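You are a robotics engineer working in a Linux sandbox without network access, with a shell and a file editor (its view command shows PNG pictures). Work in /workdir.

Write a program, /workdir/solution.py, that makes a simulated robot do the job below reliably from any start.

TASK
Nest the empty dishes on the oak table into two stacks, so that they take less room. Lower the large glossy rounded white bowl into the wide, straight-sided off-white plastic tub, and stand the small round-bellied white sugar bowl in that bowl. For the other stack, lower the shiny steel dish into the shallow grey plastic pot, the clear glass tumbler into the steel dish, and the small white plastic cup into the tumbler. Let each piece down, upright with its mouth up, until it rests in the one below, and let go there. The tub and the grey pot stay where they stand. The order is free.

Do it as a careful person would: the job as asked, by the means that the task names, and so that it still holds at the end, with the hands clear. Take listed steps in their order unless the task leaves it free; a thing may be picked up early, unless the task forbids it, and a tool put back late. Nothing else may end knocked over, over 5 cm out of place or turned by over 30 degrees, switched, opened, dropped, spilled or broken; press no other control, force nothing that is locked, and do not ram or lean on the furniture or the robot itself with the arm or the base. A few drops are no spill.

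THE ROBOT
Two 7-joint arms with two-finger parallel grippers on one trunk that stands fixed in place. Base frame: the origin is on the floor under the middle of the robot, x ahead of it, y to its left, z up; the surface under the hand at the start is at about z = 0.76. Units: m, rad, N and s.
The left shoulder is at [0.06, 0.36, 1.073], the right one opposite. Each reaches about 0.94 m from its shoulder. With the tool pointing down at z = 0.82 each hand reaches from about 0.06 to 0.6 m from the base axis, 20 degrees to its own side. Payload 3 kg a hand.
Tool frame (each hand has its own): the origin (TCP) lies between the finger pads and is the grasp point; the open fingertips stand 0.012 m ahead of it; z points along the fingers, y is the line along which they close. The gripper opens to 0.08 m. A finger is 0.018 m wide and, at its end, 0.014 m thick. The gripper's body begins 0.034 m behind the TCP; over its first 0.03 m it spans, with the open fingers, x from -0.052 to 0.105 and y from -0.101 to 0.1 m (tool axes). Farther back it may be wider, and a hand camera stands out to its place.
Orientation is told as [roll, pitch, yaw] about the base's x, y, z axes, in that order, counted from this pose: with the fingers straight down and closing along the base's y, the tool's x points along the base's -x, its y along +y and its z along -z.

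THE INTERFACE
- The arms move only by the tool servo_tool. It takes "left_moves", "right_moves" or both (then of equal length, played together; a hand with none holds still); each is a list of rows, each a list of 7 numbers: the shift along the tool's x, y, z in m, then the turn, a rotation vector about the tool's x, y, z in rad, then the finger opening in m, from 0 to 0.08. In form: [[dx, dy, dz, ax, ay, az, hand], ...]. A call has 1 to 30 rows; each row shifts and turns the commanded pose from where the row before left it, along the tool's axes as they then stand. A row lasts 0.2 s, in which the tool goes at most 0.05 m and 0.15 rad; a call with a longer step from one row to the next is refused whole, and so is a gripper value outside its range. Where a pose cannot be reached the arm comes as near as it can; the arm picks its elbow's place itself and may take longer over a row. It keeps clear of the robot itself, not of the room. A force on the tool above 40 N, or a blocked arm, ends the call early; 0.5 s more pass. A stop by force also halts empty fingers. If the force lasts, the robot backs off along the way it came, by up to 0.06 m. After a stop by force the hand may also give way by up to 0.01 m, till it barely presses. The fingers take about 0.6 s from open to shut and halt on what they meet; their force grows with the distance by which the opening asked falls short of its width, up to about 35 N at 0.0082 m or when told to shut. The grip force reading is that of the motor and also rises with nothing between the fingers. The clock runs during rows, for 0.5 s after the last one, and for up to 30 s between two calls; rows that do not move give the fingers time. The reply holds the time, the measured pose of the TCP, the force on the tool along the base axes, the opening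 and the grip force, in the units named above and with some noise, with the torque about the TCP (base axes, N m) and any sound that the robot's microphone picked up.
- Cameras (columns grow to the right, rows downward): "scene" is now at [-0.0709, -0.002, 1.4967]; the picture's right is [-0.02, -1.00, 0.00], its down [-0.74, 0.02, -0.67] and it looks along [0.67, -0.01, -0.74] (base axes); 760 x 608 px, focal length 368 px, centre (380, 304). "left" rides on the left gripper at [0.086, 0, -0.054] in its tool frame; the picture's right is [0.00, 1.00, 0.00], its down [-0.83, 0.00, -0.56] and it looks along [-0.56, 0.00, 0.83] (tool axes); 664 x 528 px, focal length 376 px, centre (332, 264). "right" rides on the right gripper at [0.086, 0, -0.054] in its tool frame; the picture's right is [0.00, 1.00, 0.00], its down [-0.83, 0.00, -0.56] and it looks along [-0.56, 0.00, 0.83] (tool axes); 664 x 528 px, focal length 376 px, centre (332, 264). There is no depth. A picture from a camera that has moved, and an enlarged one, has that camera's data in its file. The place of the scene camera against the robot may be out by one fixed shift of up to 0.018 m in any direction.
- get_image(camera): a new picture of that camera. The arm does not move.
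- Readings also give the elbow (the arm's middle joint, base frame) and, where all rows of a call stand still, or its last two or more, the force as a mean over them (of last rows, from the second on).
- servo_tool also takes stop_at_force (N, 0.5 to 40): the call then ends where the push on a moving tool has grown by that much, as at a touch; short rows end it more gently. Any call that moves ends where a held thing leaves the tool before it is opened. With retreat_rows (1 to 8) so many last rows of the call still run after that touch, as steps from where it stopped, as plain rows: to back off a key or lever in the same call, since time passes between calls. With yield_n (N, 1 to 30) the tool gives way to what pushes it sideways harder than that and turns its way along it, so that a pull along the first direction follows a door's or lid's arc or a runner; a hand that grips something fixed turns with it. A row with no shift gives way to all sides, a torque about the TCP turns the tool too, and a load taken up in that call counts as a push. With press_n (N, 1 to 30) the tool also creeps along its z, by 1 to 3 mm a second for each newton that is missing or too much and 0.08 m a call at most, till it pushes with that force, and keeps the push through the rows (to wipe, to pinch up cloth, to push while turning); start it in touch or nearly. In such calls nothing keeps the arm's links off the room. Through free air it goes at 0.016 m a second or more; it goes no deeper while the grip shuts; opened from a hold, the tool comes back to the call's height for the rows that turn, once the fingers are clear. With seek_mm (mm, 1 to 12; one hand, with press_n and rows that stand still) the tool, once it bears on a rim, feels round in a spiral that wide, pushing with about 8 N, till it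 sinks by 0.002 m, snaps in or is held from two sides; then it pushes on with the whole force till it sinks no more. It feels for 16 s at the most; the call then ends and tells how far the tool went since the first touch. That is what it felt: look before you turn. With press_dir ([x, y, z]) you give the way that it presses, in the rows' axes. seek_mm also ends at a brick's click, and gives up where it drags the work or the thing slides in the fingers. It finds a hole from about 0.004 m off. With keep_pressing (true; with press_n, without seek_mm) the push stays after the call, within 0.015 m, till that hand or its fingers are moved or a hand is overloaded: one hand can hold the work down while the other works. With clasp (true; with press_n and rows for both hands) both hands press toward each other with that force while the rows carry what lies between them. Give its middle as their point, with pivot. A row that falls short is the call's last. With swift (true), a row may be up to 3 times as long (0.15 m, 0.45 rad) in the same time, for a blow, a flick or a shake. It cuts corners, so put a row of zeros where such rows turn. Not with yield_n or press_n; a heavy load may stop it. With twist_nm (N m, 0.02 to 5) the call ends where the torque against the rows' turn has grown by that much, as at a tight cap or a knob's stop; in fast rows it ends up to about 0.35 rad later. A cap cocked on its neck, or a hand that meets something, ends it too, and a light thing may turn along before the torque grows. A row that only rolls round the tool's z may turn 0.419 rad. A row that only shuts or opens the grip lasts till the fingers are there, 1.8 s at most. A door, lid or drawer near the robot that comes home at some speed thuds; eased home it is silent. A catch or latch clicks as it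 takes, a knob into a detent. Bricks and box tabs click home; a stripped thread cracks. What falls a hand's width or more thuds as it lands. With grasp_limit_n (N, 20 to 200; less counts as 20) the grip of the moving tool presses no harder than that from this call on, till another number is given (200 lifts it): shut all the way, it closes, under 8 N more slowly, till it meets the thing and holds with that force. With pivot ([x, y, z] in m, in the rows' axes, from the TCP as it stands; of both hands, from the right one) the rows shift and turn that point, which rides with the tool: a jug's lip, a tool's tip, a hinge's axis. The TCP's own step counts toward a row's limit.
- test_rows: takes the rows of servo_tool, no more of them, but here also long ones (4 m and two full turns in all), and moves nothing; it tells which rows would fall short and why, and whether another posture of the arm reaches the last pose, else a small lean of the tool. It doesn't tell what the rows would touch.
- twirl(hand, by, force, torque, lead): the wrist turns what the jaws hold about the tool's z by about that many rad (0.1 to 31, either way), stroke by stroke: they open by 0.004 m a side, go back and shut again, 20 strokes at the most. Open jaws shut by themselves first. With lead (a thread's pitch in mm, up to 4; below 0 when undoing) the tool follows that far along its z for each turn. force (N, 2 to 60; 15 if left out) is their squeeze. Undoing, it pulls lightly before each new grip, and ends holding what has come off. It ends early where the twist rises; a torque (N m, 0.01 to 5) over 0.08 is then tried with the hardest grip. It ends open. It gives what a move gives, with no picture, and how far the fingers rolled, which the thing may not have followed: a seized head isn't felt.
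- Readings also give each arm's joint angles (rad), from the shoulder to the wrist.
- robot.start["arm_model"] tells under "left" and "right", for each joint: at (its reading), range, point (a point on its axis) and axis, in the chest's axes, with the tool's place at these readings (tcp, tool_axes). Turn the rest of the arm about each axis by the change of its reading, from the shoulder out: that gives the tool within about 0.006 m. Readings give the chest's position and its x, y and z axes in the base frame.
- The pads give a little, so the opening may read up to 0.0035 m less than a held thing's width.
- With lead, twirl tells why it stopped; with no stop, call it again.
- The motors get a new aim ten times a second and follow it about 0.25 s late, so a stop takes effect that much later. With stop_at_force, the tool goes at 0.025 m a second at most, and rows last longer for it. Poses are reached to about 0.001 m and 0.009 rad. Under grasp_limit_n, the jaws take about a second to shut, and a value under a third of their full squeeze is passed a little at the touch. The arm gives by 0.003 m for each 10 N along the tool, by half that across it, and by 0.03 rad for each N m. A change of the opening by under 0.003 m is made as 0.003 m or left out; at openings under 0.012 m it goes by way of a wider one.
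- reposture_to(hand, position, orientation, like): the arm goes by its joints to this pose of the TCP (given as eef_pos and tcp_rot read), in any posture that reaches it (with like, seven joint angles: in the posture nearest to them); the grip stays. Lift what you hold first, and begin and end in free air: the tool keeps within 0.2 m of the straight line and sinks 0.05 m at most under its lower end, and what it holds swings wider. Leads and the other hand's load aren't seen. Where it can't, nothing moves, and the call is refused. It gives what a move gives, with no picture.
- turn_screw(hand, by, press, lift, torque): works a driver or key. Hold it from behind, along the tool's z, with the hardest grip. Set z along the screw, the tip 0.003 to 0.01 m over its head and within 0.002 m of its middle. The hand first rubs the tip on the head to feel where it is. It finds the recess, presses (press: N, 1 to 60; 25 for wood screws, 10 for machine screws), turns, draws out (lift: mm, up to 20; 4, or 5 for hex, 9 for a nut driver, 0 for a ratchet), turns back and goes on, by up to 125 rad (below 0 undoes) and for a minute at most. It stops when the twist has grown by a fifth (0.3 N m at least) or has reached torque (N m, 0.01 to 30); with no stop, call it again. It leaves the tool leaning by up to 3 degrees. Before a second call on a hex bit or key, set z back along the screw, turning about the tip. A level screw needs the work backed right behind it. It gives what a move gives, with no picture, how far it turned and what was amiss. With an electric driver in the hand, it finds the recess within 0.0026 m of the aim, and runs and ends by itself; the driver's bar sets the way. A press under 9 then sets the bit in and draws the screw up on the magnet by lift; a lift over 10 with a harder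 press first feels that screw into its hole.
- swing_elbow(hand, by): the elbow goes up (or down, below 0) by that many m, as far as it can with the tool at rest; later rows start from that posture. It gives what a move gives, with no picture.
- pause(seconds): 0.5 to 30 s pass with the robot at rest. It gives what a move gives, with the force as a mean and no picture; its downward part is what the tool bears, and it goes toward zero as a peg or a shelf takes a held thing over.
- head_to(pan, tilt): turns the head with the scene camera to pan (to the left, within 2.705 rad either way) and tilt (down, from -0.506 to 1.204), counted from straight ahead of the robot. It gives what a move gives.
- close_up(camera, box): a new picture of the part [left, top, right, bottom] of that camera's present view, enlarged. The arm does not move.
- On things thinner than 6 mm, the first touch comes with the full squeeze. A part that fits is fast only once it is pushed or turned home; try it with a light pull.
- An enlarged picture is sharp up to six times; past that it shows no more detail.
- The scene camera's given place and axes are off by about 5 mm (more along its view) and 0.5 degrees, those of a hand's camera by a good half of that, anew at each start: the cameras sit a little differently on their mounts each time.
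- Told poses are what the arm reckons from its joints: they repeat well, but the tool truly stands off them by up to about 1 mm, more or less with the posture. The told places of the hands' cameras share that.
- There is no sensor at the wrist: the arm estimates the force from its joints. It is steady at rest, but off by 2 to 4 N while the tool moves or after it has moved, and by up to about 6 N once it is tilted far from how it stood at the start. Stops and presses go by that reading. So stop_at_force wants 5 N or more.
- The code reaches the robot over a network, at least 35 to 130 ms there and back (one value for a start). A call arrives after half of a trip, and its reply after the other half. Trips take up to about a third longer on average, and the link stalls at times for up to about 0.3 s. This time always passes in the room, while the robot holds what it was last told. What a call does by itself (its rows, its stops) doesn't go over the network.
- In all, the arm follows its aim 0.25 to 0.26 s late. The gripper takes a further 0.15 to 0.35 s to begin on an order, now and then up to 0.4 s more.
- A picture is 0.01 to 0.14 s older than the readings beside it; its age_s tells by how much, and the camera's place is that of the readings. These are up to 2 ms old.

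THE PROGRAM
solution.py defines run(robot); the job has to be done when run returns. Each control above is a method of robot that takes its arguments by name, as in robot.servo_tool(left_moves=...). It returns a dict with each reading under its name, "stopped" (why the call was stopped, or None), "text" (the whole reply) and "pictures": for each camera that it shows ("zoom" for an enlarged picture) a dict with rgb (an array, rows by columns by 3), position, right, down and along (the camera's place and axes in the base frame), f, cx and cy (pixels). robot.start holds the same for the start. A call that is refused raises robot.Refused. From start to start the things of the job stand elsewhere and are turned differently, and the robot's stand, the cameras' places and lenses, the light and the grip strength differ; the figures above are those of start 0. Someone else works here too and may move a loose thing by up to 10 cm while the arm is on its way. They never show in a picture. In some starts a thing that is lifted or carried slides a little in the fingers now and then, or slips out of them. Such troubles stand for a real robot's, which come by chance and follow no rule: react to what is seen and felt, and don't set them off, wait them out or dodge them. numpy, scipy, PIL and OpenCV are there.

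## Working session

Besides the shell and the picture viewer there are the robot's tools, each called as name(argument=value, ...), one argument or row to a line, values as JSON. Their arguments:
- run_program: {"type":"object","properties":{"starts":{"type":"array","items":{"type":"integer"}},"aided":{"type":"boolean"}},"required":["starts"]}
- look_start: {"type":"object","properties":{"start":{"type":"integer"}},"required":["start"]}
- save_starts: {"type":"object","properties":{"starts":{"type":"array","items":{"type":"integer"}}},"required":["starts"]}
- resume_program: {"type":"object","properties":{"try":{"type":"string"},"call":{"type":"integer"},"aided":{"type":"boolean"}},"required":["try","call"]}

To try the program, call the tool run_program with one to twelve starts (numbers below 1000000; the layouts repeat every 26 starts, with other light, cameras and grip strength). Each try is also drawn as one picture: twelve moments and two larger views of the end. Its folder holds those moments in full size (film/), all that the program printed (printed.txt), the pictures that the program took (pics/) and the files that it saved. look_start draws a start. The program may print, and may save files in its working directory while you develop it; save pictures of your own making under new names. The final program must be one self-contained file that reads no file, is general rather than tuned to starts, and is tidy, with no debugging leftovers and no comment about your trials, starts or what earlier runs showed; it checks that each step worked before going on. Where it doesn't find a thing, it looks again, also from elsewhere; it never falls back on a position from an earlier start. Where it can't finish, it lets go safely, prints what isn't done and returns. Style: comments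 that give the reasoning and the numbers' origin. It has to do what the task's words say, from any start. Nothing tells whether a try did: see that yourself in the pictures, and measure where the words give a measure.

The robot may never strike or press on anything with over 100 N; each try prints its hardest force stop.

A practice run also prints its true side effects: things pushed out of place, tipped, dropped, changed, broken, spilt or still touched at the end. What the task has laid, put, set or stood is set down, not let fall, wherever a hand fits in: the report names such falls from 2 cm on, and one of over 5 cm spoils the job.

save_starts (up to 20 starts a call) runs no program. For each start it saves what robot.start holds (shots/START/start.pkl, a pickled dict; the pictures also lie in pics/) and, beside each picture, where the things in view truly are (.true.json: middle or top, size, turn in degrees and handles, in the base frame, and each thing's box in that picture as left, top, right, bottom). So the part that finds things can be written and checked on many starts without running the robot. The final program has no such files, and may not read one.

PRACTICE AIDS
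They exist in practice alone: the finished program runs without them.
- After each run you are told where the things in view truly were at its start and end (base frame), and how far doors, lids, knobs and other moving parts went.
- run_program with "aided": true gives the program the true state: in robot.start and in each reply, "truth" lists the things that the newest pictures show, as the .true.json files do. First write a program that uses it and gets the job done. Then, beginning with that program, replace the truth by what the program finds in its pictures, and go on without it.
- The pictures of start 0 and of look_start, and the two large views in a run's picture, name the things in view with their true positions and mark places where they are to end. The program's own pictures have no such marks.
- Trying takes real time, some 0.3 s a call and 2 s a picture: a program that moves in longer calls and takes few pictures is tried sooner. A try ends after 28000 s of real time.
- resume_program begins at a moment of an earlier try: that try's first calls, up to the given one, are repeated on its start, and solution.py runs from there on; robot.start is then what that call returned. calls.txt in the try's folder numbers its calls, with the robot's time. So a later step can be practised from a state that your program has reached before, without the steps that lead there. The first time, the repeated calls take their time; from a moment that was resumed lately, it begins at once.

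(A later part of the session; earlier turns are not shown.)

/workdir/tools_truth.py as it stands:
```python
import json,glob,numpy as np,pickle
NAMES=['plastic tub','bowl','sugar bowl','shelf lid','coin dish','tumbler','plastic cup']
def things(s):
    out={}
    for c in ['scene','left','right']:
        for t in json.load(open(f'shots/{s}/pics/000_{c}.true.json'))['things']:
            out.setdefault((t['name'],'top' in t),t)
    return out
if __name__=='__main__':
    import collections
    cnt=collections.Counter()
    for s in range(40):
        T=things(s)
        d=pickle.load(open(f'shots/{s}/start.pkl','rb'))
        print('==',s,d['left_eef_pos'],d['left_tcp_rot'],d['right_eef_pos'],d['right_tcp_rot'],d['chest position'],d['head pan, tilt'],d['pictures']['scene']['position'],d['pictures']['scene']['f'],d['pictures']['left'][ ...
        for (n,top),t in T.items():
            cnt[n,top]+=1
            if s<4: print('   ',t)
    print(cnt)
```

```bash
cd /workdir; cat > t1.py <<'E'
from tools_truth import *
import cv2
keys=[('white tub',True),('bowl',False),('sugar bowl',False),('shelf lid',True),('coin dish',False),('tumbler',False),('plastic cup',False),('cleaner bottle',False)]
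print([k[0] for k in keys])
for s in range(40):
    T=things(s)
    row=[]
    for k in keys:
        t=T.get(k)
        if t is None: row.append('       -      ');continue
        c=t.get('centre',t.get('top'))
        row.append('%.3f,%+.3f'%(c[0],c[1]))
    print('%2d'%s,' | '.join(row), set((tuple(T[k]['size']),tuple(T[k].get('foot_top_z',[]))) for k in keys[:7] if k in T)==set((tuple(things(0)[k]['size']),tuple(things(0)[k].get('foot_top_z',[]))) for k in keys[:7] if k in T))
for j in range(0,40,6):
    ims=[cv2.imread(f'shots/{s}/pics/000_scene.png')[100:500,80:680] for s in range(j,min(j+6,40))]
    while len(ims)<6: ims.append(ims[0]*0)
    cv2.imwrite(f'pics/m{j}.png',np.vstack([np.hstack(ims[:3]),np.hstack(ims[3:])]))
E
python3 t1.py
```

```text
['white tub', 'bowl', 'sugar bowl', 'shelf lid', 'coin dish', 'tumbler', 'plastic cup', 'cleaner bottle']
 0 0.429,-0.340 | 0.517,-0.042 | 0.758,-0.156 | 0.574,+0.143 | 0.539,+0.409 | 0.394,+0.161 | 0.253,+0.084 | 0.661,-0.201 True
 1 0.479,-0.440 | 0.619,-0.163 | 0.810,+0.062 | 0.657,+0.031 | 0.681,+0.264 | 0.440,+0.136 | 0.291,+0.164 | 0.711,-0.301 True
 2 0.529,-0.290 | 0.618,+0.125 | 0.870,+0.009 | 0.605,+0.312 | 0.767,+0.328 | 0.405,+0.223 | 0.461,+0.104 | 0.761,-0.151 True
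 3 0.429,-0.290 | 0.496,-0.050 | 0.707,+0.187 | 0.509,+0.152 | 0.716,+0.473 | 0.538,+0.289 | 0.271,+0.300 | 0.661,-0.151 True
 4 0.429,-0.340 | 0.545,-0.038 | 0.805,+0.029 | 0.592,+0.139 | 0.521,+0.400 | 0.437,+0.214 | 0.443,+0.106 | 0.661,-0.201 True
 5 0.529,-0.340 | 0.600,-0.080 | 0.710,+0.114 | 0.573,+0.122 | 0.625,+0.280 | 0.370,+0.358 | 0.378,+0.226 | 0.761,-0.201 True
 6 0.479,-0.340 | 0.528,-0.044 | 0.759,+0.116 | 0.493,+0.136 | 0.493,+0.428 | 0.323,+0.208 | 0.322,+0.095 | 0.711,-0.201 True
 7 0.479,-0.390 | 0.551,-0.209 | 0.767,-0.084 | 0.509,+0.070 | 0.689,+0.090 | 0.344,+0.339 | 0.474,+0.196 | 0.711,-0.251 True
 8 0.529,-0.440 | 0.585,-0.134 | 0.800,-0.133 | 0.837,+0.063 | 0.826,+0.290 | 0.426,+0.150 | 0.656,+0.011 | 0.761,-0.301 True
 9 0.479,-0.390 | 0.550,-0.130 | 0.869,-0.073 | 0.596,+0.058 | 0.728,+0.336 | 0.444,+0.180 | 0.450,+0.066 | 0.711,-0.251 True
10 0.479,-0.490 | 0.544,-0.193 | 0.780,-0.088 | 0.552,+0.002 | 0.717,+0.055 | 0.415,+0.092 | 0.300,-0.074 | 0.711,-0.351 True
11 0.479,-0.440 | 0.548,-0.205 | 0.724,-0.005 | 0.589,+0.039 | 0.796,+0.169 | 0.377,+0.185 | 0.386,-0.026 | 0.711,-0.301 True
12 0.479,-0.490 | 0.552,-0.207 | 0.791,-0.139 | 0.678,+0.027 | 0.651,+0.221 | 0.486,+0.073 | 0.327,+0.000 | 0.711,-0.351 True
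13 0.479,-0.390 | 0.550,-0.130 | 0.868,+0.070 | 0.521,+0.262 | 0.718,+0.136 | 0.322,+0.340 | 0.381,+0.071 | 0.711,-0.251 True
14 0.529,-0.490 | 0.598,-0.271 | 0.842,+0.081 | 0.645,-0.067 | 0.822,+0.246 | 0.402,+0.172 | 0.516,+0.073 | 0.761,-0.351 True
15 0.429,-0.340 | 0.493,-0.130 | 0.812,-0.002 | 0.612,+0.137 | 0.618,+0.337 | 0.443,+0.308 | 0.281,+0.122 | 0.661,-0.201 True
16 0.429,-0.390 | 0.512,-0.185 | 0.796,+0.021 | 0.531,-0.013 | 0.658,+0.212 | 0.478,+0.297 | 0.376,+0.105 | 0.661,-0.251 True
17 0.479,-0.390 | 0.550,-0.130 | 0.890,-0.103 | 0.447,+0.187 | 0.648,+0.264 | 0.493,+0.375 | 0.576,+0.048 | 0.711,-0.251 True
18 0.579,-0.440 | 0.650,-0.180 | 0.797,+0.011 | 0.670,+0.020 | 0.760,+0.307 | 0.558,+0.153 | 0.426,+0.066 | 0.811,-0.301 True
19 0.479,-0.440 | 0.674,-0.151 | 0.885,+0.035 | 0.708,+0.102 | 0.582,+0.320 | 0.326,+0.226 | 0.446,+0.025 | 0.711,-0.301 True
20 0.429,-0.390 | 0.500,-0.165 | 0.798,-0.185 | 0.609,+0.032 | 0.651,+0.240 | 0.511,+0.184 | 0.386,+0.036 | 0.661,-0.251 True
21 0.529,-0.440 | 0.772,-0.150 | 0.879,+0.016 | 0.568,+0.006 | 0.587,+0.172 | 0.377,+0.321 | 0.351,+0.175 |        -       True
22 0.429,-0.290 | 0.514,-0.094 | 0.778,-0.129 | 0.660,+0.208 | 0.740,+0.424 | 0.503,+0.200 | 0.345,+0.319 | 0.661,-0.151 True
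23 0.479,-0.390 | 0.568,-0.193 | 0.821,-0.148 | 0.497,+0.088 | 0.654,+0.330 | 0.356,+0.300 | 0.296,+0.005 | 0.711,-0.251 True
24 0.479,-0.490 | 0.550,-0.230 | 0.879,-0.241 | 0.537,-0.061 | 0.627,+0.239 | 0.296,+0.227 | 0.314,-0.009 | 0.711,-0.351 True
25 0.479,-0.440 | 0.548,-0.226 | 0.845,-0.231 | 0.565,+0.041 | 0.772,+0.127 | 0.429,+0.281 | 0.319,+0.068 | 0.711,-0.301 True
26 0.429,-0.340 | 0.517,-0.042 | 0.758,-0.156 | 0.574,+0.143 | 0.539,+0.409 | 0.394,+0.161 | 0.253,+0.084 | 0.661,-0.201 True
27 0.479,-0.440 | 0.619,-0.163 | 0.810,+0.062 | 0.657,+0.031 | 0.681,+0.264 | 0.440,+0.136 | 0.291,+0.164 | 0.711,-0.301 True
28 0.529,-0.290 | 0.618,+0.125 | 0.870,+0.009 | 0.605,+0.312 | 0.767,+0.328 | 0.405,+0.223 | 0.461,+0.104 | 0.761,-0.151 True
29 0.429,-0.290 | 0.496,-0.050 | 0.707,+0.187 | 0.509,+0.152 | 0.716,+0.473 | 0.538,+0.289 | 0.271,+0.300 | 0.661,-0.151 True
30 0.429,-0.340 | 0.545,-0.038 | 0.805,+0.029 | 0.592,+0.139 | 0.521,+0.400 | 0.437,+0.214 | 0.443,+0.106 | 0.661,-0.201 True
31 0.529,-0.340 | 0.600,-0.080 | 0.710,+0.114 | 0.573,+0.122 | 0.625,+0.280 | 0.370,+0.358 | 0.378,+0.226 | 0.761,-0.201 True
32 0.479,-0.340 | 0.528,-0.044 | 0.759,+0.116 | 0.493,+0.136 | 0.493,+0.428 | 0.323,+0.208 | 0.322,+0.095 | 0.711,-0.201 True
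33 0.479,-0.390 | 0.551,-0.209 | 0.767,-0.084 | 0.509,+0.070 | 0.689,+0.090 | 0.344,+0.339 | 0.474,+0.196 | 0.711,-0.251 True
34 0.529,-0.440 | 0.585,-0.134 | 0.800,-0.133 | 0.837,+0.063 | 0.826,+0.290 | 0.426,+0.150 | 0.656,+0.011 | 0.761,-0.301 True
35 0.479,-0.390 | 0.550,-0.130 | 0.869,-0.073 | 0.596,+0.058 | 0.728,+0.336 | 0.444,+0.180 | 0.450,+0.066 | 0.711,-0.251 True
36 0.479,-0.490 | 0.544,-0.193 | 0.780,-0.088 | 0.552,+0.002 | 0.717,+0.055 | 0.415,+0.092 | 0.300,-0.074 | 0.711,-0.351 True
37 0.479,-0.440 | 0.548,-0.205 | 0.724,-0.005 | 0.589,+0.039 | 0.796,+0.169 | 0.377,+0.185 | 0.386,-0.026 | 0.711,-0.301 True
38 0.479,-0.490 | 0.552,-0.207 | 0.791,-0.139 | 0.678,+0.027 | 0.651,+0.221 | 0.486,+0.073 | 0.327,+0.000 | 0.711,-0.351 True
39 0.479,-0.390 | 0.550,-0.130 | 0.868,+0.070 | 0.521,+0.262 | 0.718,+0.136 | 0.322,+0.340 | 0.381,+0.071 | 0.711,-0.251 True
```

View /workdir/pics/m0.png

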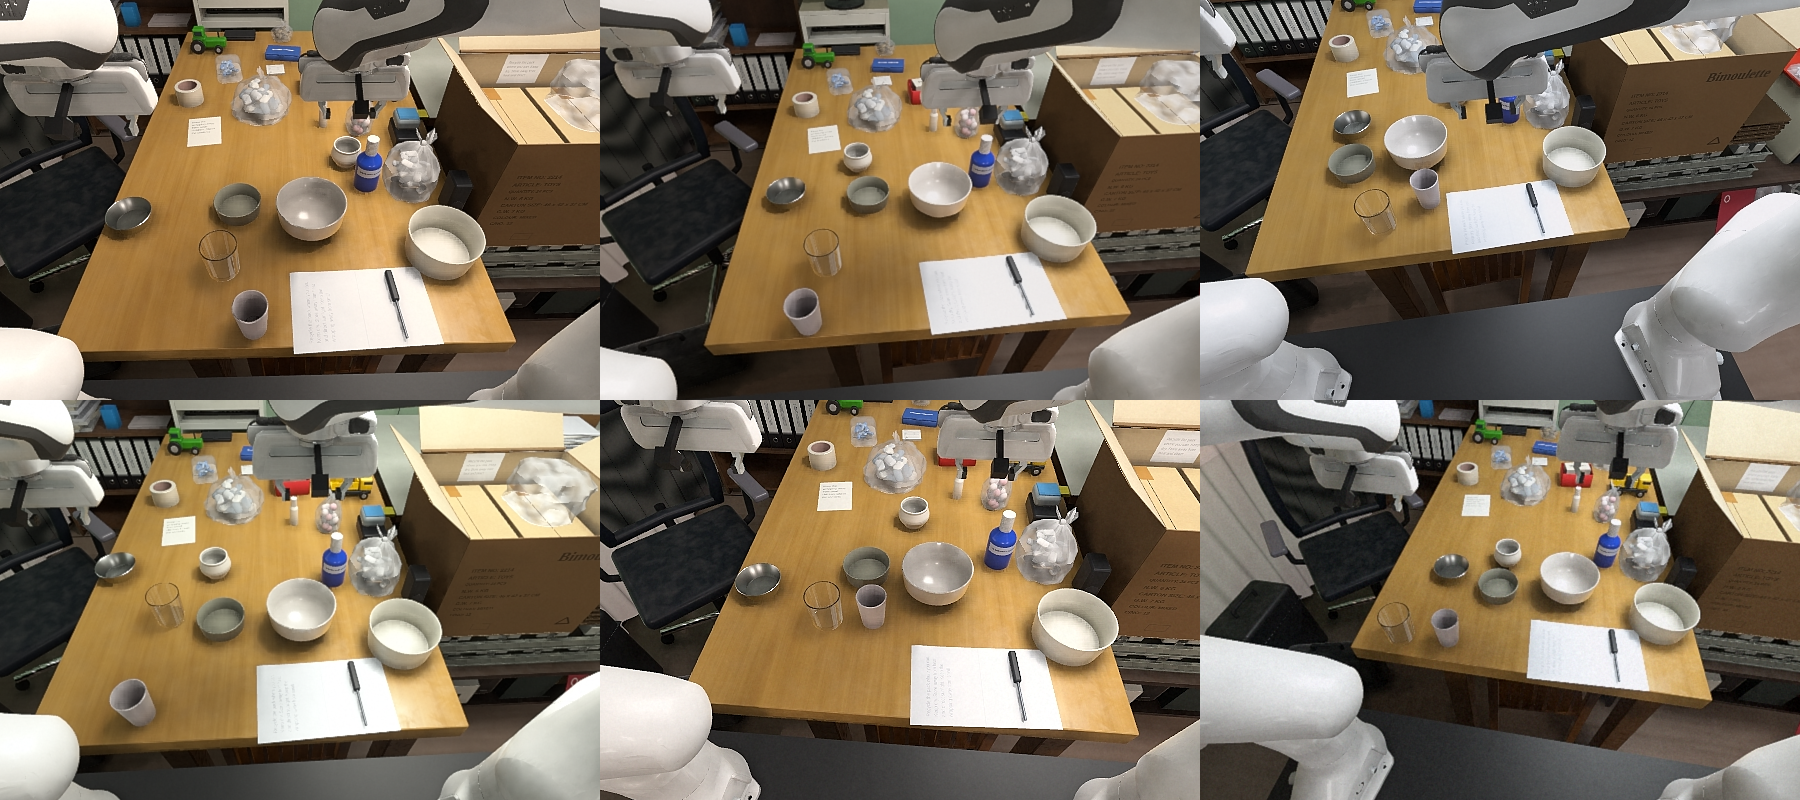

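View /workdir/pics/m6.png

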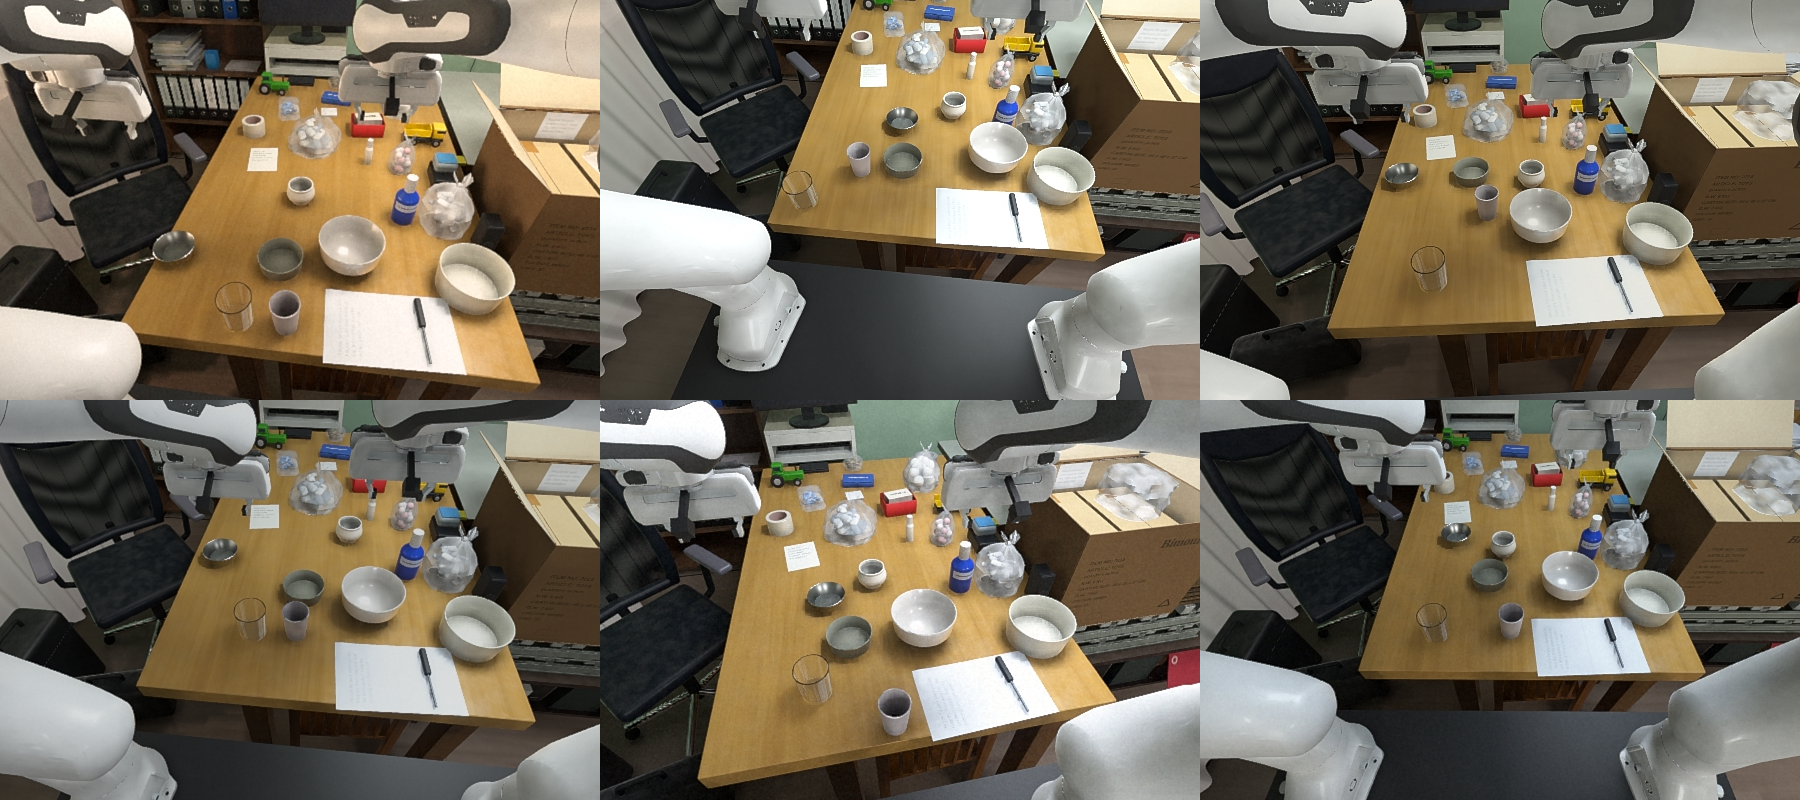

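```bash
mkdir -p /workdir/dev; cd /workdir; cat > dev/base0.py <<'E'
import numpy as np, pickle, time, os
from scipy.spatial.transform import Rotation as Rot
R0=np.diag([-1.,1.,-1.])
def RPY(r,p,y): return Rot.from_euler('xyz',[r,p,y]).as_matrix()@R0
class B:
    def __init__(s,robot):
        s.r=robot; s.last=dict(robot.start); s.open={'left':s.last['left_opening'],'right':s.last['right_opening']}; s.n=0
    def pose(s,h): return np.array(s.last[h+'_eef_pos']), RPY(*s.last[h+'_tcp_rot'])
    def rows(s,p0,Ra,p1,Rb,op,step=0.045,turn=0.13):
        rv=Rot.from_matrix(Ra.T@Rb).as_rotvec()
        n=max(1,int(np.ceil(max(np.linalg.norm(p1-p0)/step,np.linalg.norm(rv)/turn))))
        out=[]
        for i in range(n):
            Ri=Ra@Rot.from_rotvec(rv*i/n).as_matrix()
            out.append([*map(float,Ri.T@(p1-p0)/n),*map(float,rv/n),op])
        return out
    def call(s,name,**k):
        r=getattr(s.r,name)(**k); s.last.update(r); return r
    def go(s,h,p,R=None,op=None,step=0.045,turn=0.13,**k):
        p0,Ra=s.pose(h)
        if R is None: R=Ra
        if op is not None: s.open[h]=op
        rows=s.rows(p0,Ra,np.array(p,float),R,s.open[h],step,turn)
        for i in range(0,len(rows),30):
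            r=s.call('servo_tool',**{h+'_moves':rows[i:i+30]},**k)
            if r['stopped']: break
        p1,Rb=s.pose(h)
        print(h,'go',np.round(p,4),'err',np.round((p1-p)*1000,1),np.round(Rot.from_matrix(Rb@R.T).as_rotvec(),3),'F',r[h+'_force'],'M',r[h+'_moment'],'op',r[h+'_opening'],r[h+'_grasp_force'],'t',r['t'],r['stopped'],[l for l in r['text'].split('\n') if not l.startswith(('left_','right_','t:','chest','head'))])
        return r
    def grip(s,h,op,n=4,**k):
        s.open[h]=op
        r=s.call('servo_tool',**{h+'_moves':[[0,0,0,0,0,0,op]]*n},**k)
        print(h,'grip',op,'pos',r[h+'_eef_pos'],r[h+'_tcp_rot'],'F',r[h+'_force'],'M',r[h+'_moment'],'op',r[h+'_opening'],r[h+'_grasp_force'],'t',r['t'],r['stopped'],[l for l in r['text'].split('\n') if not l.startswith(('left_','right_','t:','chest','head'))])
        return r
    def pic(s,cam,tag,box=None):
        r=s.call('get_image',camera=cam) if box is None else s.call('close_up',camera=cam,box=box)
        pickle.dump(dict(r),open(f'{tag}.pkl','wb'))
        return r
    def truth(s,r=None):
        t=(r or s.last).get('truth')
        if isinstance(t,dict): t=t['things']
        return {x['name']+('_top' if 'top' in x else ''):x for x in t}
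E
cat > dev/e1.py <<'E'
def run(robot):
    b=B(robot)
    print(os.getcwd(), os.listdir('.'))
    print(robot.start.get('truth'))
    t0=time.time()
    r=b.go('left',[0.35,0.45,1.15])
    print(r.keys(), r['text'], r['pictures'].keys(), time.time()-t0)
    r=b.go('right',[0.30,-0.36,1.15])
    r=b.call('head_to',pan=0.0,tilt=0.85); print(r['text'],r['pictures'].keys())
    t0=time.time()
    r=b.pic('scene','s0'); print(r['text'],time.time()-t0)
    t0=time.time()
    r=b.pic('scene','s1',[160,200,590,460]); print(r['text'],time.time()-t0,{k:(v if k!='rgb' else v.shape) for k,v in r['pictures']['zoom'].items()})
    r=b.pic('scene','s2',[280,220,480,380])
    r=b.call('test_rows',right_moves=[[-0.6,0.3,0.3,0,0,0,0.08]]); print(r['text'], r.keys())
    r=b.call('test_rows',right_moves=[[-0.4,0.3,0.3,0,0,0,0.08]]); print(r['text'])
    # side views
    b.go('left',[0.30,0.36,1.0])
    b.go('left',[0.35,0.30,0.93],RPY(0,-0.6,-0.6))
    b.pic('left','l1')
    b.go('left',[0.40,0.38,0.89],RPY(0,-0.7,0.0))
    b.pic('left','l2')
    b.go('left',[0.35,0.30,1.0],RPY(0,-0.6,-0.6))
    b.go('right',[0.30,-0.25,1.0])
    b.go('right',[0.30,-0.2,0.89],RPY(0,-0.7,0.0))
    b.pic('right','r1')
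    b.go('right',[0.32,-0.15,0.89],RPY(0,-0.7,0.7))
    b.pic('right','r2')
    b.pic('scene','s3')
E
cat dev/base0.py dev/e1.py > solution.py
```

```text
(no output)
```

run_program(
  starts=[0],
  aided=true,
)

```text
start 0: the program ran to its end; ended at 14 s after 20 calls; force stops 0; side effects: none; picture: runs/003_start0/film.png
truly, at the start (base frame, m): bowl middle [0.517, -0.042, 0.805], turned -5.0 degrees; white tub top [0.429, -0.34, 0.763], turned -90.0 degrees; sugar bowl middle [0.758, -0.156, 0.792], turned 1.0 degrees; desk bowl top [0.517, -0.042, 0.764], turned -5.0 degrees; coin dish middle [0.539, 0.409, 0.778], turned -64.0 degrees; shelf lid top [0.574, 0.143, 0.764], turned -41.0 degrees; tumbler middle [0.394, 0.161, 0.806], turned 70.0 degrees; coin dish top [0.539, 0.409, 0.762], turned -64.0 degrees; plastic cup middle [0.253, 0.084, 0.805], turned -14.0 degrees; shelf tumbler top [0.394, 0.161, 0.772], turned 70.0 degrees; cleaner bottle middle [0.661, -0.201, 0.84], turned -80.0 degrees; silver tinsel bag middle [0.644, -0.314, 0.817]; big carton left flap middle [0.75, -0.426, 1.035], turned to 140.8 degrees (shut 0.0, open 260.0); plastic tub middle [0.429, -0.34, 0.798], turned -90.0 degrees; small speaker middle [0.57, -0.408, 0.815], turned -90.0 degrees; screwdriver middle [0.297, -0.215, 0.768], turned -86.0 degrees
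truly, at the end (base frame, m): bowl middle [0.517, -0.042, 0.805], turned -5.0 degrees; white tub top [0.429, -0.34, 0.763], turned -90.0 degrees; sugar bowl middle [0.758, -0.156, 0.792], turned 1.0 degrees; desk bowl top [0.517, -0.042, 0.764], turned -5.0 degrees; coin dish middle [0.539, 0.409, 0.778], turned -64.0 degrees; shelf lid top [0.574, 0.143, 0.764], turned -41.0 degrees; tumbler middle [0.394, 0.161, 0.806], turned 70.0 degrees; coin dish top [0.539, 0.409, 0.762], turned -64.0 degrees; plastic cup middle [0.253, 0.084, 0.805], turned -14.0 degrees; shelf tumbler top [0.394, 0.161, 0.772], turned 70.0 degrees; screwdriver middle [0.297, -0.215, 0.768], turned -86.0 degrees; paper sheet middle [0.293, -0.141, 0.76], its own corners [[0.21, -0.293, 0.76], [0.39, -0.285, 0.76], [0.377, 0.011, 0.764], [0.197, 0.004, 0.76]], 100% lying open; plastic tub middle [0.429, -0.34, 0.798], turned -90.0 degrees; small speaker middle [0.57, -0.408, 0.815], turned -90.0 degrees; silver tinsel bag middle [0.644, -0.314, 0.817]; cleaner bottle middle [0.661, -0.201, 0.84], turned -80.0 degrees
truly, parts that move: big carton left flap turns from 0 (shut) to 260 (open) degrees: 140.8 at the start, 140.8 to 140.8 on the way, 140.8 at the end
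.8, 'cy': 258.0, 'age_s': 0.039, 'rgb': (608, 760, 3)}
right hand would fall short: row 1 (row 1: the arm is stretched; short by 0.094 m and 0.0 rad; no clear posture reaches the last pose from here) dict_keys(['stopped', 'text', 'right hand would fall short', 'truth', 'pictures'])
every row is in reach
left go [0.3  0.36 1.  ] err [-0.5 -0.2  0.2] [-0.002  0.     0.002] F [-2.1, -1.0, 0.1] M [0.08, -0.13, -0.14] op 0.08 0.0 t 7.0 None ["left joints allow a turn about the tool's z of: [4.538, -1.571]"]
left go [0.35 0.3  0.93] err [-41.1  49.3  57.7] [0.146 0.479 0.479] F [-0.4, 0.3, 0.9] M [0.0, 0.03, -0.23] op 0.08 0.1 t 8.1 None ["left hand out of reach, approached as far as the arm can: row 2 (row 2: the arm would meet the robot's body; short by 0.011 m and 0.087 rad)", "left joints allow a turn about the tool's z of: [4.363, -1.222]"]
left go [0.4  0.38 0.89] err [-91.1 -30.4  97.6] [ 0.004  0.596 -0.109] F [-0.4, 0.7, 1.1] M [-0.08, -0.03, -0.3] op 0.08 0.0 t 8.9 None ['left hand out of reach, approached as far as the arm can: row 1 (row 1: joint 2, 4 at its end (1 is at the shoulder); short by 0.027 m and 0.122 rad)', "left joints allow a turn about the tool's z of: [4.363, -1.222]"]
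left go [0.35 0.3  1.  ] err [-41.2  49.2 -12.4] [0.147 0.469 0.471] F [-0.3, 1.0, 0.7] M [-0.23, 0.14, -0.22] op 0.08 0.1 t 9.7 None ['left hand out of reach, approached as far as the arm can: row 1 (row 1: joint 2, 4 at its end (1 is at the shoulder); short by 0.01 m and 0.105 rad)', "left joints allow a turn about the tool's z of: [4.363, -1.222]"]
right go [ 0.3  -0.25  1.  ] err [ 0.4 -1.   0. ] [-0.003  0.    -0.002] F [0.5, -0.8, 0.9] M [-0.13, -0.07, -0.04] op 0.08 0.1 t 11.3 None ["right joints allow a turn about the tool's z of: [2.443, -4.887]"]
right go [ 0.3  -0.2   0.89] err [  1.3 -36.5  81.5] [ 0.003  0.519 -0.002] F [0.4, -1.4, 1.6] M [0.23, 0.07, 0.05] op 0.08 0.1 t 13.1 None ['right hand out of reach, approached as far as the arm can: row 2 (row 2: joint 2, 4 at its end (1 is at the shoulder); short by 0.009 m and 0.052 rad)', "right joints allow a turn about the tool's z of: [2.269, -3.316]"]
right go [ 0.32 -0.15  0.89] err [-17.7 -83.8  80. ] [-0.179  0.492 -0.671] F [-0.3, 0.6, 1.6] M [0.08, 0.02, -0.01] op 0.08 0.0 t 13.9 None ['right hand out of reach, approached as far as the arm can: row 1 (row 1: joint 2, 4 at its end (1 is at the shoulder); short by 0.015 m and 0.105 rad)', "right joints allow a turn about the tool's z of: [2.269, -3.316]"]
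```

```bash
cd /workdir; ls -R runs | head -100; head -c 6000 runs/003_start0/printed.txt; cat runs/003_start0/calls.txt | cut -c1-200
```

```text
runs:
003_start0

runs/003_start0:
calls.txt
film
film.png
l1.pkl
l2.pkl
pics
printed.txt
r1.pkl
r2.pkl
s0.pkl
s1.pkl
s2.pkl
s3.pkl
solution.py

runs/003_start0/film:
00_0s.png
01_0s.png
02_5s.png
03_5s.png
04_5s.png
05_11s.png
06_11s.png
07_14s.png
08_14s.png
09_14s.png
10_14s.png
11_14s.png

runs/003_start0/pics:
000_left.json
000_left.png
000_right.json
000_right.png
000_scene.json
000_scene.png
004_scene.json
004_scene.png
005_zoom.json
005_zoom.png
006_zoom.json
006_zoom.png
011_left.json
011_left.png
013_left.json
013_left.png
018_right.json
018_right.png
020_right.json
020_right.png
021_scene.json
021_scene.png
/workdir/runs/003_start0 ['.link', 'solution.py', 'printed.txt', 'pics']
[{'name': 'bowl', 'centre': [0.517, -0.042, 0.805], 'size': [0.168, 0.164, 0.09], 'yaw': -5.0, 'tilt': 0, 'foot_top_z': [0.76, 0.85]}, {'name': 'white tub', 'top': [0.429, -0.34, 0.763], 'size': [0.1, 0.1], 'yaw': -90.0}, {'name': 'sugar bowl', 'centre': [0.758, -0.156, 0.792], 'size': [0.089, 0.089, 0.065], 'yaw': 1.0, 'tilt': 0, 'foot_top_z': [0.76, 0.825]}, {'name': 'desk bowl', 'top': [0.517, -0.042, 0.764], 'size': [0.069, 0.069], 'yaw': -5.0}, {'name': 'coin dish', 'centre': [0.539, 0.409, 0.778], 'size': [0.11, 0.107, 0.036], 'yaw': -64.0, 'tilt': 0, 'foot_top_z': [0.76, 0.796]}, {'name': 'shelf lid', 'top': [0.574, 0.143, 0.764], 'size': [0.079, 0.079], 'yaw': -41.0}, {'name': 'tumbler', 'centre': [0.394, 0.161, 0.806], 'size': [0.08, 0.078, 0.092], 'yaw': 70.0, 'tilt': 0, 'foot_top_z': [0.76, 0.852]}, {'name': 'coin dish', 'top': [0.539, 0.409, 0.762], 'size': [0.06, 0.06], 'yaw': -64.0}, {'name': 'plastic cup', 'centre': [0.253,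 0.084, 0.805], 'size': [0.068, 0.066, 0.09], 'yaw': -14.0, 'tilt': 0, 'foot_top_z': [0.76, 0.85]}, {'name': 'shelf tumbler', 'top': [0.394, 0.161, 0.772], 'size': [0.049, 0.049], 'yaw': 70.0}, {'name': 'cleaner bottle', 'centre': [0.661, -0.201, 0.84], 'size': [0.068, 0.068, 0.16], 'yaw': -80.0, 'tilt': 0, 'foot_top_z': [0.76, 0.92]}, {'name': 'silver tinsel bag', 'centre': [0.644, -0.314, 0.817], 'corners': [[0.713, -0.346, 0.821], [0.699, -0.257, 0.822], [0.58, -0.279, 0.82], [0.596, -0.364, 0.82]], 'top_z': 0.91}, {'name': 'big carton left flap', 'centre': [0.75, -0.426, 1.035], 'handles': [[0.75, -0.382, 1.072]], 'moves': 'turns', 'axis': [-1.0, 0.0, 0.0], 'pivot': [0.75, -0.481, 0.992], 'now': 140.8, 'shut_open': [0.0, 260.0]}, {'name': 'plastic tub', 'centre': [0.429, -0.34, 0.798], 'size': [0.166, 0.162, 0.075], 'yaw': -90.0, 'tilt': 0, 'foot_top_z': [0.76, 0.836]}, {'name': 'small speaker', 'centre': [0.57, -0.408, 0.815], 'size': [0.044, 0.06, 0.11], 'yaw': -90.0, 'tilt': 0, 'foot_top_z': [0.76, 0.87]}, {'name': 'screwdriver', 'centre': [0.297, -0.215, 0.768], 'size': [0.016, 0.155, 0.016], 'yaw': -86.0, 'tilt': 0, 'foot_top_z': [0.76, 0.776]}]
left go [0.35 0.45 1.15] err [-0.7  0.2  0.2] [-0.004 -0.002 -0.   ] F [-1.0, -0.4, -0.1] M [0.06, -0.12, -0.16] op 0.08 0.0 t 1.4 None ["left joints allow a turn about the tool's z of: [4.363, -3.491]"]
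dict_keys(['stopped', 'text', 't', 'left_eef_pos', 'left_tcp_rot', 'left_force', 'left_moment', 'left_opening', 'left_grasp_force', 'left_joint angles', 'left_elbow', 'right_eef_pos', 'right_tcp_rot', 'right_force', 'right_moment', 'right_opening', 'right_grasp_force', 'right_joint angles', 'right_elbow', "left joints allow a turn about the tool's z of", 'chest position', 'chest axes', 'head pan, tilt', 'truth', 'pictures']) t: 1.4
left_eef_pos: [0.3493, 0.4502, 1.1502]
left_tcp_rot: [-0.004, -0.004, -0.002]
left_force: [-1.0, -0.4, -0.1]
left_moment: [0.06, -0.12, -0.16]
left_opening: 0.08
left_grasp_force: 0.0
left_joint angles: [-0.079, -0.846, -0.171, 2.587, -0.126, 1.393, -0.171]
left_elbow: [-0.123, 0.3599, 1.343]
right_eef_pos: [0.5549, -0.1159, 1.0672]
right_tcp_rot: [0.0, 0.0, 0.0]
right_force: [-1.8, -0.5, 1.1]
right_moment: [0.06, -0.17, -0.01]
right_opening: 0.08
right_grasp_force: 0.1
right_joint angles: [0.387, 0.017, 0.072, 2.059, -0.002, 1.066, 0.459]
right_elbow: [0.139, -0.3208, 1.3881]
left joints allow a turn about the tool's z of: [4.363, -3.491]
chest position: [0.0002, -0.0001, 1.073]
chest axes: [[1.0, 0.0, -0.0001], [0.0, 1.0, 0.0001], [0.0001, -0.0001, 1.0]]
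head pan, tilt: [-0.023, 0.84] dict_keys([]) 1.4388270378112793
right go [ 0.3  -0.36  1.15] err [ 0.2  1.  -0.7] [ 0.004 -0.004  0.   ] F [0.1, 1.1, 0.2] M [-0.03, 0.01, 0.02] op 0.08 0.0 t 3.7 None ["right joints allow a turn about the tool's z of: [3.142, -4.712]"]
t: 4.8
left_eef_pos: [0.3497, 0.4501, 1.15]
left_tcp_rot: [0.0, -0.002, -0.002]
left_force: [-1.2, 0.5, 0.1]
left_moment: [-0.13, -0.1, -0.08]
left_opening: 0.08
left_grasp_force: 0.1
left_joint angles: [-0.079, -0.843, -0.168, 2.585, -0.127, 1.393, -0.169]
left_elbow: [-0.122, 0.3589, 1.344]
right_eef_pos: [0.3005, -0.3591, 1.1497]
right_tcp_rot: [0.0, 0.0, 0.0]
right_force: [-0.1, 0.5, -0.2]
right_moment: [0.05, -0.02, 0.02]
right_opening: 0.08
right_grasp_force: 0.1
right_joint angles: [0.216, -1.075, -0.141, 2.695, -0.124, 1.518, 0.155]
right_elbow: [-0.1712, -0.423, 1.295]
chest position: [0.0001, -0.0, 1.073]
chest axes: [[1.0, 0.0, 0.0], [0.0, 1.0, 0.0], [0.0, 0.0, 1.0]]
head pan, tilt: [0.0, 0.85] dict_keys([])
taken 0.6534171104431152
1.77 times; it has an f, cx and cy of its own 0.617229700088501 {'position': array([-0.0716, -0.    ,  1.4957]), 'right': array([-2.e-04, -1.e+00,  0.e+00]), 'down': array([-7.512e-01,  1.000e-04, -6.601e-01]), 'along': array([ 6.601e-01, -1.000e-04, -7.512e-01]), 'f': 651.2, 'cx': 388.8, 'cy': 258.0, 'age_s': 0.039, 'rgb': (608, 760, 3)}
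right hand would fall short: row 1 (row 1: the arm is stretched; short by 0.094 m and 0.0 rad; no clear posture reaches the last pose from here) dict_keys(['stopped', 'text', 'right hand would fall short', 'truth', 'pictures'])
every row is in reach
left go [0.3  0.36 1.  ] err [-0.5 -0.2  0.2] [-0.002  0.     0.002] F [-2.1, -1.0, 0.1] M [0.08, -0.13, -0.14] op 0.08 0.0 t 7.0 None ["left joints allow a turn about the tool's z of: [4.538, -1.571]"]
left go [0.35 0.3  0.93] err [-41.1  49.3  57.7] [0.146 0.479 0.479] F [-0.4, 0.3, 0.9] M [0.0, 0.03, -0.23] op 0.08 0.1 t 8.1 None ["left hand out of reach, approached as far as the arm can: row 2 (row 2: the arm would meet the robot's body; short by 0.011 m and 0.087 rad)", "left joints allow a turn about the tool's z of: [4.363, -1.222]"]
left go [0.4  0.38 0.89] err [-91.1 -30.4  97.6] [ 0.004  0.596 -0.109] F [-0.4, 0.7, 1.1] M [-0.08, -0.03, -0.3] op 0.08 0.0 t 8.9 None ['left hand out of reach, approached as far as the arm can: row 1 (row 1: joint 2, 4 at its end (1 1.4 s servo_tool
2 3.7 s servo_tool
3 4.8 s head_to
4 4.8 s get_image
5 4.8 s close_up
6 4.9 s close_up
7 5.0 s test_rows
8 5.0 s test_rows
9 7.0 s servo_tool
10 8.1 s servo_tool
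11 8.2 s get_image
12 8.9 s servo_tool
13 8.9 s get_image
14 9.7 s servo_tool
15 11.3 s servo_tool
16 13.1 s servo_tool
17 13.1 s get_image
18 13.9 s servo_tool
19 13.9 s get_image
20 14.0 s get_image
```

View /workdir/runs/003_start0/pics/005_zoom.png

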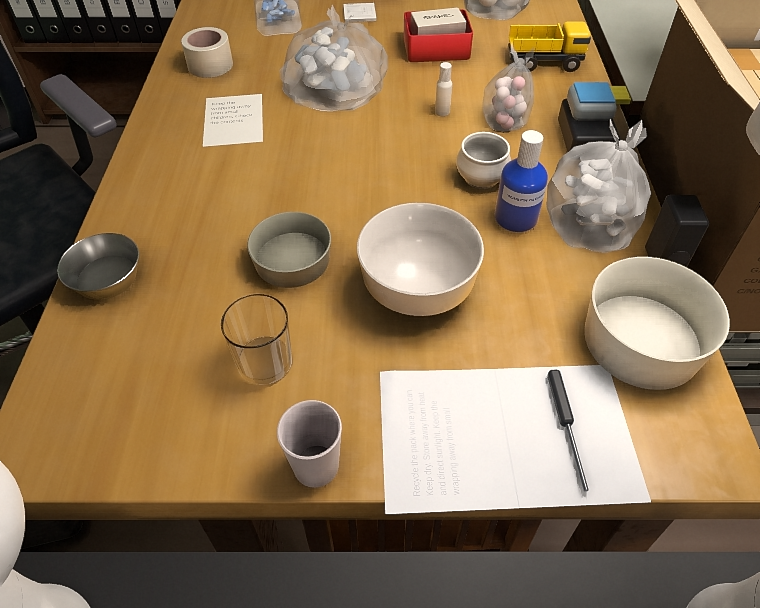

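View /workdir/runs/003_start0/film.png

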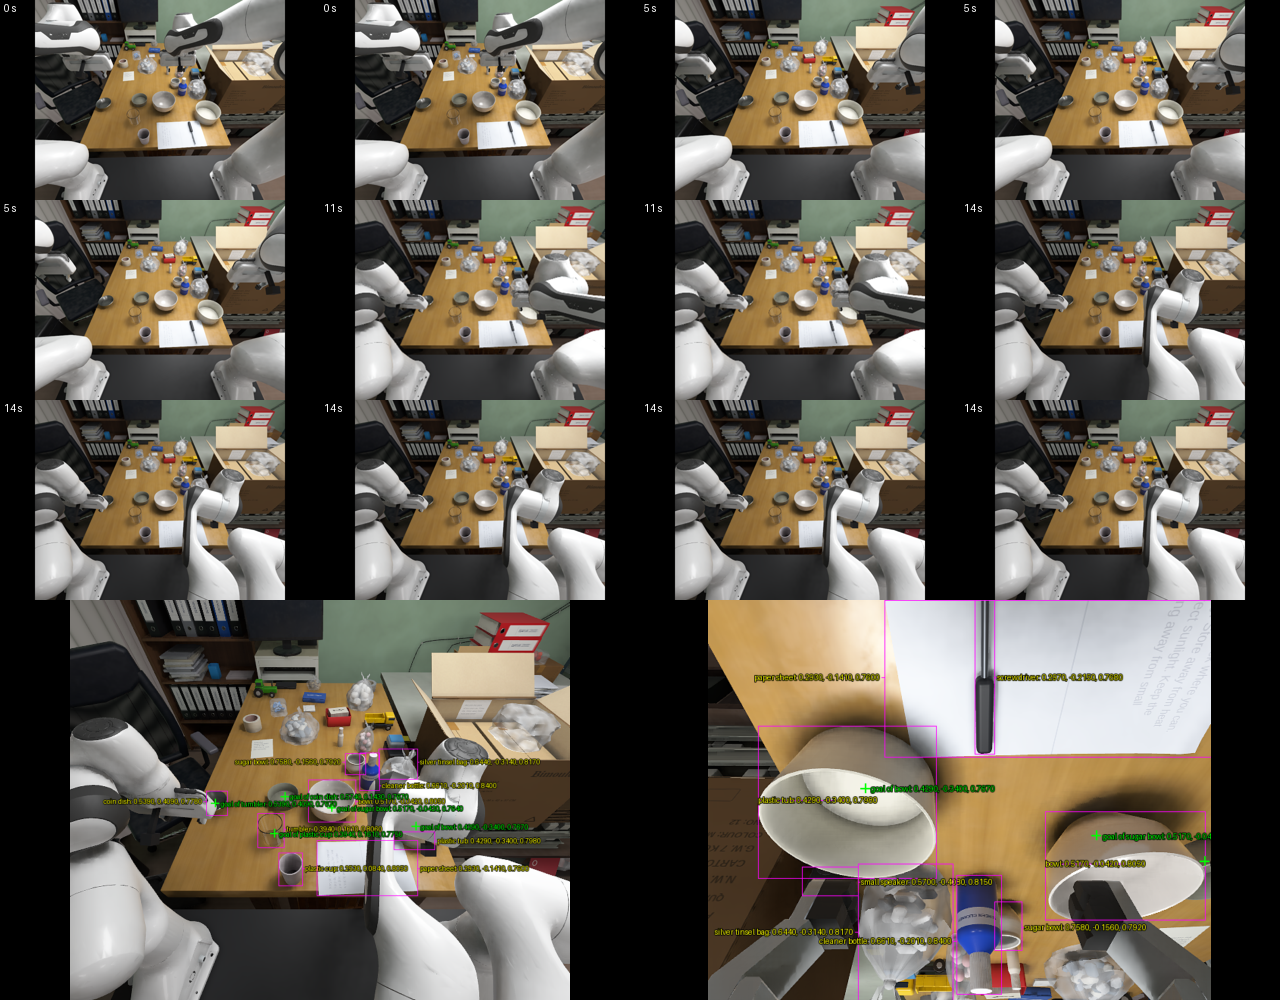

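```bash
cd /workdir; cat > dev/e2.py <<'E'
def run(robot):
    b=B(robot)
    T=b.truth(robot.start)
    b.go('right',[0.50,-0.16,1.10],RPY(0,-0.5,0.8))
    b.go('right',[0.48,-0.08,1.02],RPY(0,-0.98,np.pi/2))
    # the empty left hand
    b.go('left',[0.48,0.20,0.98],RPY(0,0,0))
    b.pic('right','hand_x')
    b.go('left',[0.48,0.20,0.98],RPY(0,0,-np.pi/2))
    b.pic('right','hand_y')
    b.pic('right','hand_y_zoom',[182,144,482,384])
    b.grip('left',0.0,6)
    b.pic('right','hand_y_shut',[182,144,482,384])
    b.pic('left','own_shut')
    b.grip('left',0.04,6)
    for name,R,h,dep in [('tumbler',0.038,0.092,0.02),('coin dish',0.052,0.036,0.010),('plastic cup',0.032,0.09,0.02)]:
        c=np.array(T[name]['centre']); tag=name.replace(' ','')
        p=np.array([c[0],c[1]+R,0.76+h-dep+0.012])
        b.go('left',[p[0],p[1],0.98],RPY(0,0,0),op=0.03)
        b.go('left',[p[0],p[1],p[2]+0.08],RPY(0,0,0))
        b.pic('left',tag+'_above')
        b.go('left',p,RPY(0,0,0),step=0.02)
        b.grip('left',0.0,1,grasp_limit_n=25)
        b.grip('left',0.0,3)
        print(b.truth(b.pic('left',tag+'_grip'))[name])
        b.go('left',[p[0],p[1],0.98],RPY(0,0,0),step=0.03)
        print(b.truth(b.pic('left',tag+'_up'))[name])
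        b.go('left',[0.48+R,0.17,0.98+h/2],RPY(0,0,-np.pi/2),step=0.03)
        r=b.call('pause',seconds=1); print(r['left_force'],r['left_moment'])
        print(b.truth(b.pic('right',tag+'_side',[162,129,502,399])).get(name))
        b.go('left',[p[0],p[1],0.98],RPY(0,0,0),step=0.03)
        b.go('left',p+[0,0,0.02],RPY(0,0,0),step=0.03)
        b.go('left',p+[0,0,-0.01],RPY(0,0,0),step=0.003,stop_at_force=6)
        b.grip('left',0.03,4)
        b.go('left',[p[0],p[1],0.98],RPY(0,0,0))
E
cat dev/base0.py dev/e2.py > solution.py
```

```text
(no output)
```

run_program(
  starts=[0],
  aided=true,
)

```text
start 0: the program ran to its end; ended at 90 s after 62 calls; force stops 0; side effects: none; picture: runs/004_start0/film.png
truly, at the start (base frame, m): bowl middle [0.517, -0.042, 0.805], turned -5.0 degrees; white tub top [0.429, -0.34, 0.763], turned -90.0 degrees; sugar bowl middle [0.758, -0.156, 0.792], turned 1.0 degrees; desk bowl top [0.517, -0.042, 0.764], turned -5.0 degrees; coin dish middle [0.539, 0.409, 0.778], turned -64.0 degrees; shelf lid top [0.574, 0.143, 0.764], turned -41.0 degrees; tumbler middle [0.394, 0.161, 0.806], turned 70.0 degrees; coin dish top [0.539, 0.409, 0.762], turned -64.0 degrees; plastic cup middle [0.253, 0.084, 0.805], turned -14.0 degrees; shelf tumbler top [0.394, 0.161, 0.772], turned 70.0 degrees; cleaner bottle middle [0.661, -0.201, 0.84], turned -80.0 degrees; silver tinsel bag middle [0.644, -0.314, 0.817]; big carton left flap middle [0.75, -0.426, 1.035], turned to 140.8 degrees (shut 0.0, open 260.0); plastic tub middle [0.429, -0.34, 0.798], turned -90.0 degrees; small speaker middle [0.57, -0.408, 0.815], turned -90.0 degrees; screwdriver middle [0.297, -0.215, 0.768], turned -86.0 degrees
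truly, at the end (base frame, m): bowl middle [0.517, -0.042, 0.805], turned -5.0 degrees; white tub top [0.429, -0.34, 0.763], turned -90.0 degrees; sugar bowl middle [0.758, -0.156, 0.792], turned 1.0 degrees; desk bowl top [0.517, -0.042, 0.764], turned -5.0 degrees; coin dish middle [0.489, 0.392, 0.778], turned -65.0 degrees; tumbler middle [0.393, 0.167, 0.806], turned 73.0 degrees; coin dish top [0.489, 0.392, 0.762], turned -65.0 degrees; plastic cup middle [0.254, 0.092, 0.805], turned -15.0 degrees; shelf tumbler top [0.393, 0.167, 0.772], turned 73.0 degrees; cleaner bottle middle [0.661, -0.201, 0.84], turned -80.0 degrees; screwdriver middle [0.297, -0.215, 0.768], turned -86.0 degrees; paper sheet middle [0.293, -0.141, 0.76], its own corners [[0.21, -0.293, 0.76], [0.39, -0.285, 0.76], [0.377, 0.011, 0.764], [0.197, 0.004, 0.76]], 100% lying open; plastic pot middle [0.574, 0.143, 0.78], turned -41.0 degrees; silver tinsel bag middle [0.644, -0.314, 0.817]; plastic tub middle [0.429, -0.34, 0.798], turned -90.0 degrees; small speaker middle [0.57, -0.408, 0.815], turned -90.0 degrees
truly, parts that move: big carton left flap turns from 0 (shut) to 260 (open) degrees: 140.8 at the start, 140.8 to 140.8 on the way, 140.8 at the end
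3 None ["left joints allow a turn about the tool's z of: [4.538, -1.92]"]
left grip 0.0 pos [0.2539, 0.1142, 0.844] [-0.009, -0.002, -0.003] F [-1.8, 1.4, 7.5] M [-0.55, 0.03, -0.32] op 0.0052 21.3 t 74.4 None ["left joints allow a turn about the tool's z of: [4.538, -1.92]"]
{'name': 'plastic cup', 'centre': [0.254, 0.085, 0.806], 'size': [0.068, 0.066, 0.09], 'yaw': -14.0, 'tilt': 2, 'foot_top_z': [0.759, 0.853]}
left go [0.253 0.116 0.98 ] err [-0.7  0.2 -1.1] [0.01  0.003 0.004] F [-0.1, 0.1, -1.1] M [-0.03, 0.05, -0.54] op 0.0047 19.6 t 76.0 None ["left joints allow a turn about the tool's z of: [5.411, -1.92]"]
{'name': 'plastic cup', 'centre': [0.253, 0.09, 0.937], 'size': [0.068, 0.066, 0.09], 'yaw': -14.0, 'tilt': 6, 'foot_top_z': [0.888, 0.986]}
left go [0.512 0.17  1.025] err [ 0.2 -0.8 -1. ] [ 0.003 -0.    -0.   ] F [-1.2, 0.7, 0.0] M [-0.28, 0.01, -0.29] op 0.0047 19.3 t 79.3 None ["left joints allow a turn about the tool's z of: [2.443, -3.316]"]
[-1.0, 0.8, 0.1] [-0.28, 0.04, -0.29]
{'name': 'plastic cup', 'centre': [0.485, 0.168, 0.983], 'size': [0.068, 0.066, 0.09], 'yaw': -104.0, 'tilt': 6, 'foot_top_z': [0.934, 1.032]}
left go [0.253 0.116 0.98 ] err [-0.1  0.6 -0.7] [0.    0.    0.002] F [0.4, 0.5, 1.5] M [-0.07, 0.09, -0.1] op 0.0047 19.1 t 84.1 None ["left joints allow a turn about the tool's z of: [5.411, -1.92]"]
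left go [0.253 0.116 0.862] err [ 0.4 -0.5  0.9] [ 0.     0.    -0.002] F [-0.8, 1.0, 1.3] M [-0.2, -0.08, -0.09] op 0.0047 20.1 t 85.4 None ["left joints allow a turn about the tool's z of: [5.236, -1.92]"]
left go [0.253 0.116 0.832] err [ 0.6 -0.4 16.6] [-0.002  0.    -0.002] F [-0.8, 0.5, 0.8] M [-0.01, 0.0, -0.12] op 0.0047 19.6 t 87.3 stopped in row 7 (left hand): the force on the tool changed by as much as was asked; the commanded pose now lies on the row's line, as far along as the tool got ["left joints allow a turn about the tool's z of: [4.712, -1.92]", "stopped in row 7 (left hand): the force on the tool changed by as much as was asked; the commanded pose now lies on the row's line, as far along as the tool got"]
left grip 0.03 pos [0.2535, 0.1156, 0.8486] [0.0, 0.0, -0.002] F [-0.8, 0.6, 0.7] M [-0.01, 0.01, -0.11] op 0.0298 0.0 t 88.9 None ["left joints allow a turn about the tool's z of: [4.712, -1.92]"]
left go [0.253 0.116 0.98 ] err [-1.   0.2  0.1] [-0.004 -0.002 -0.002] F [-1.8, 0.9, -0.8] M [-0.22, -0.2, -0.25] op 0.0298 0.0 t 90.0 None ["left joints allow a turn about the tool's z of: [5.411, -1.92]"]
```

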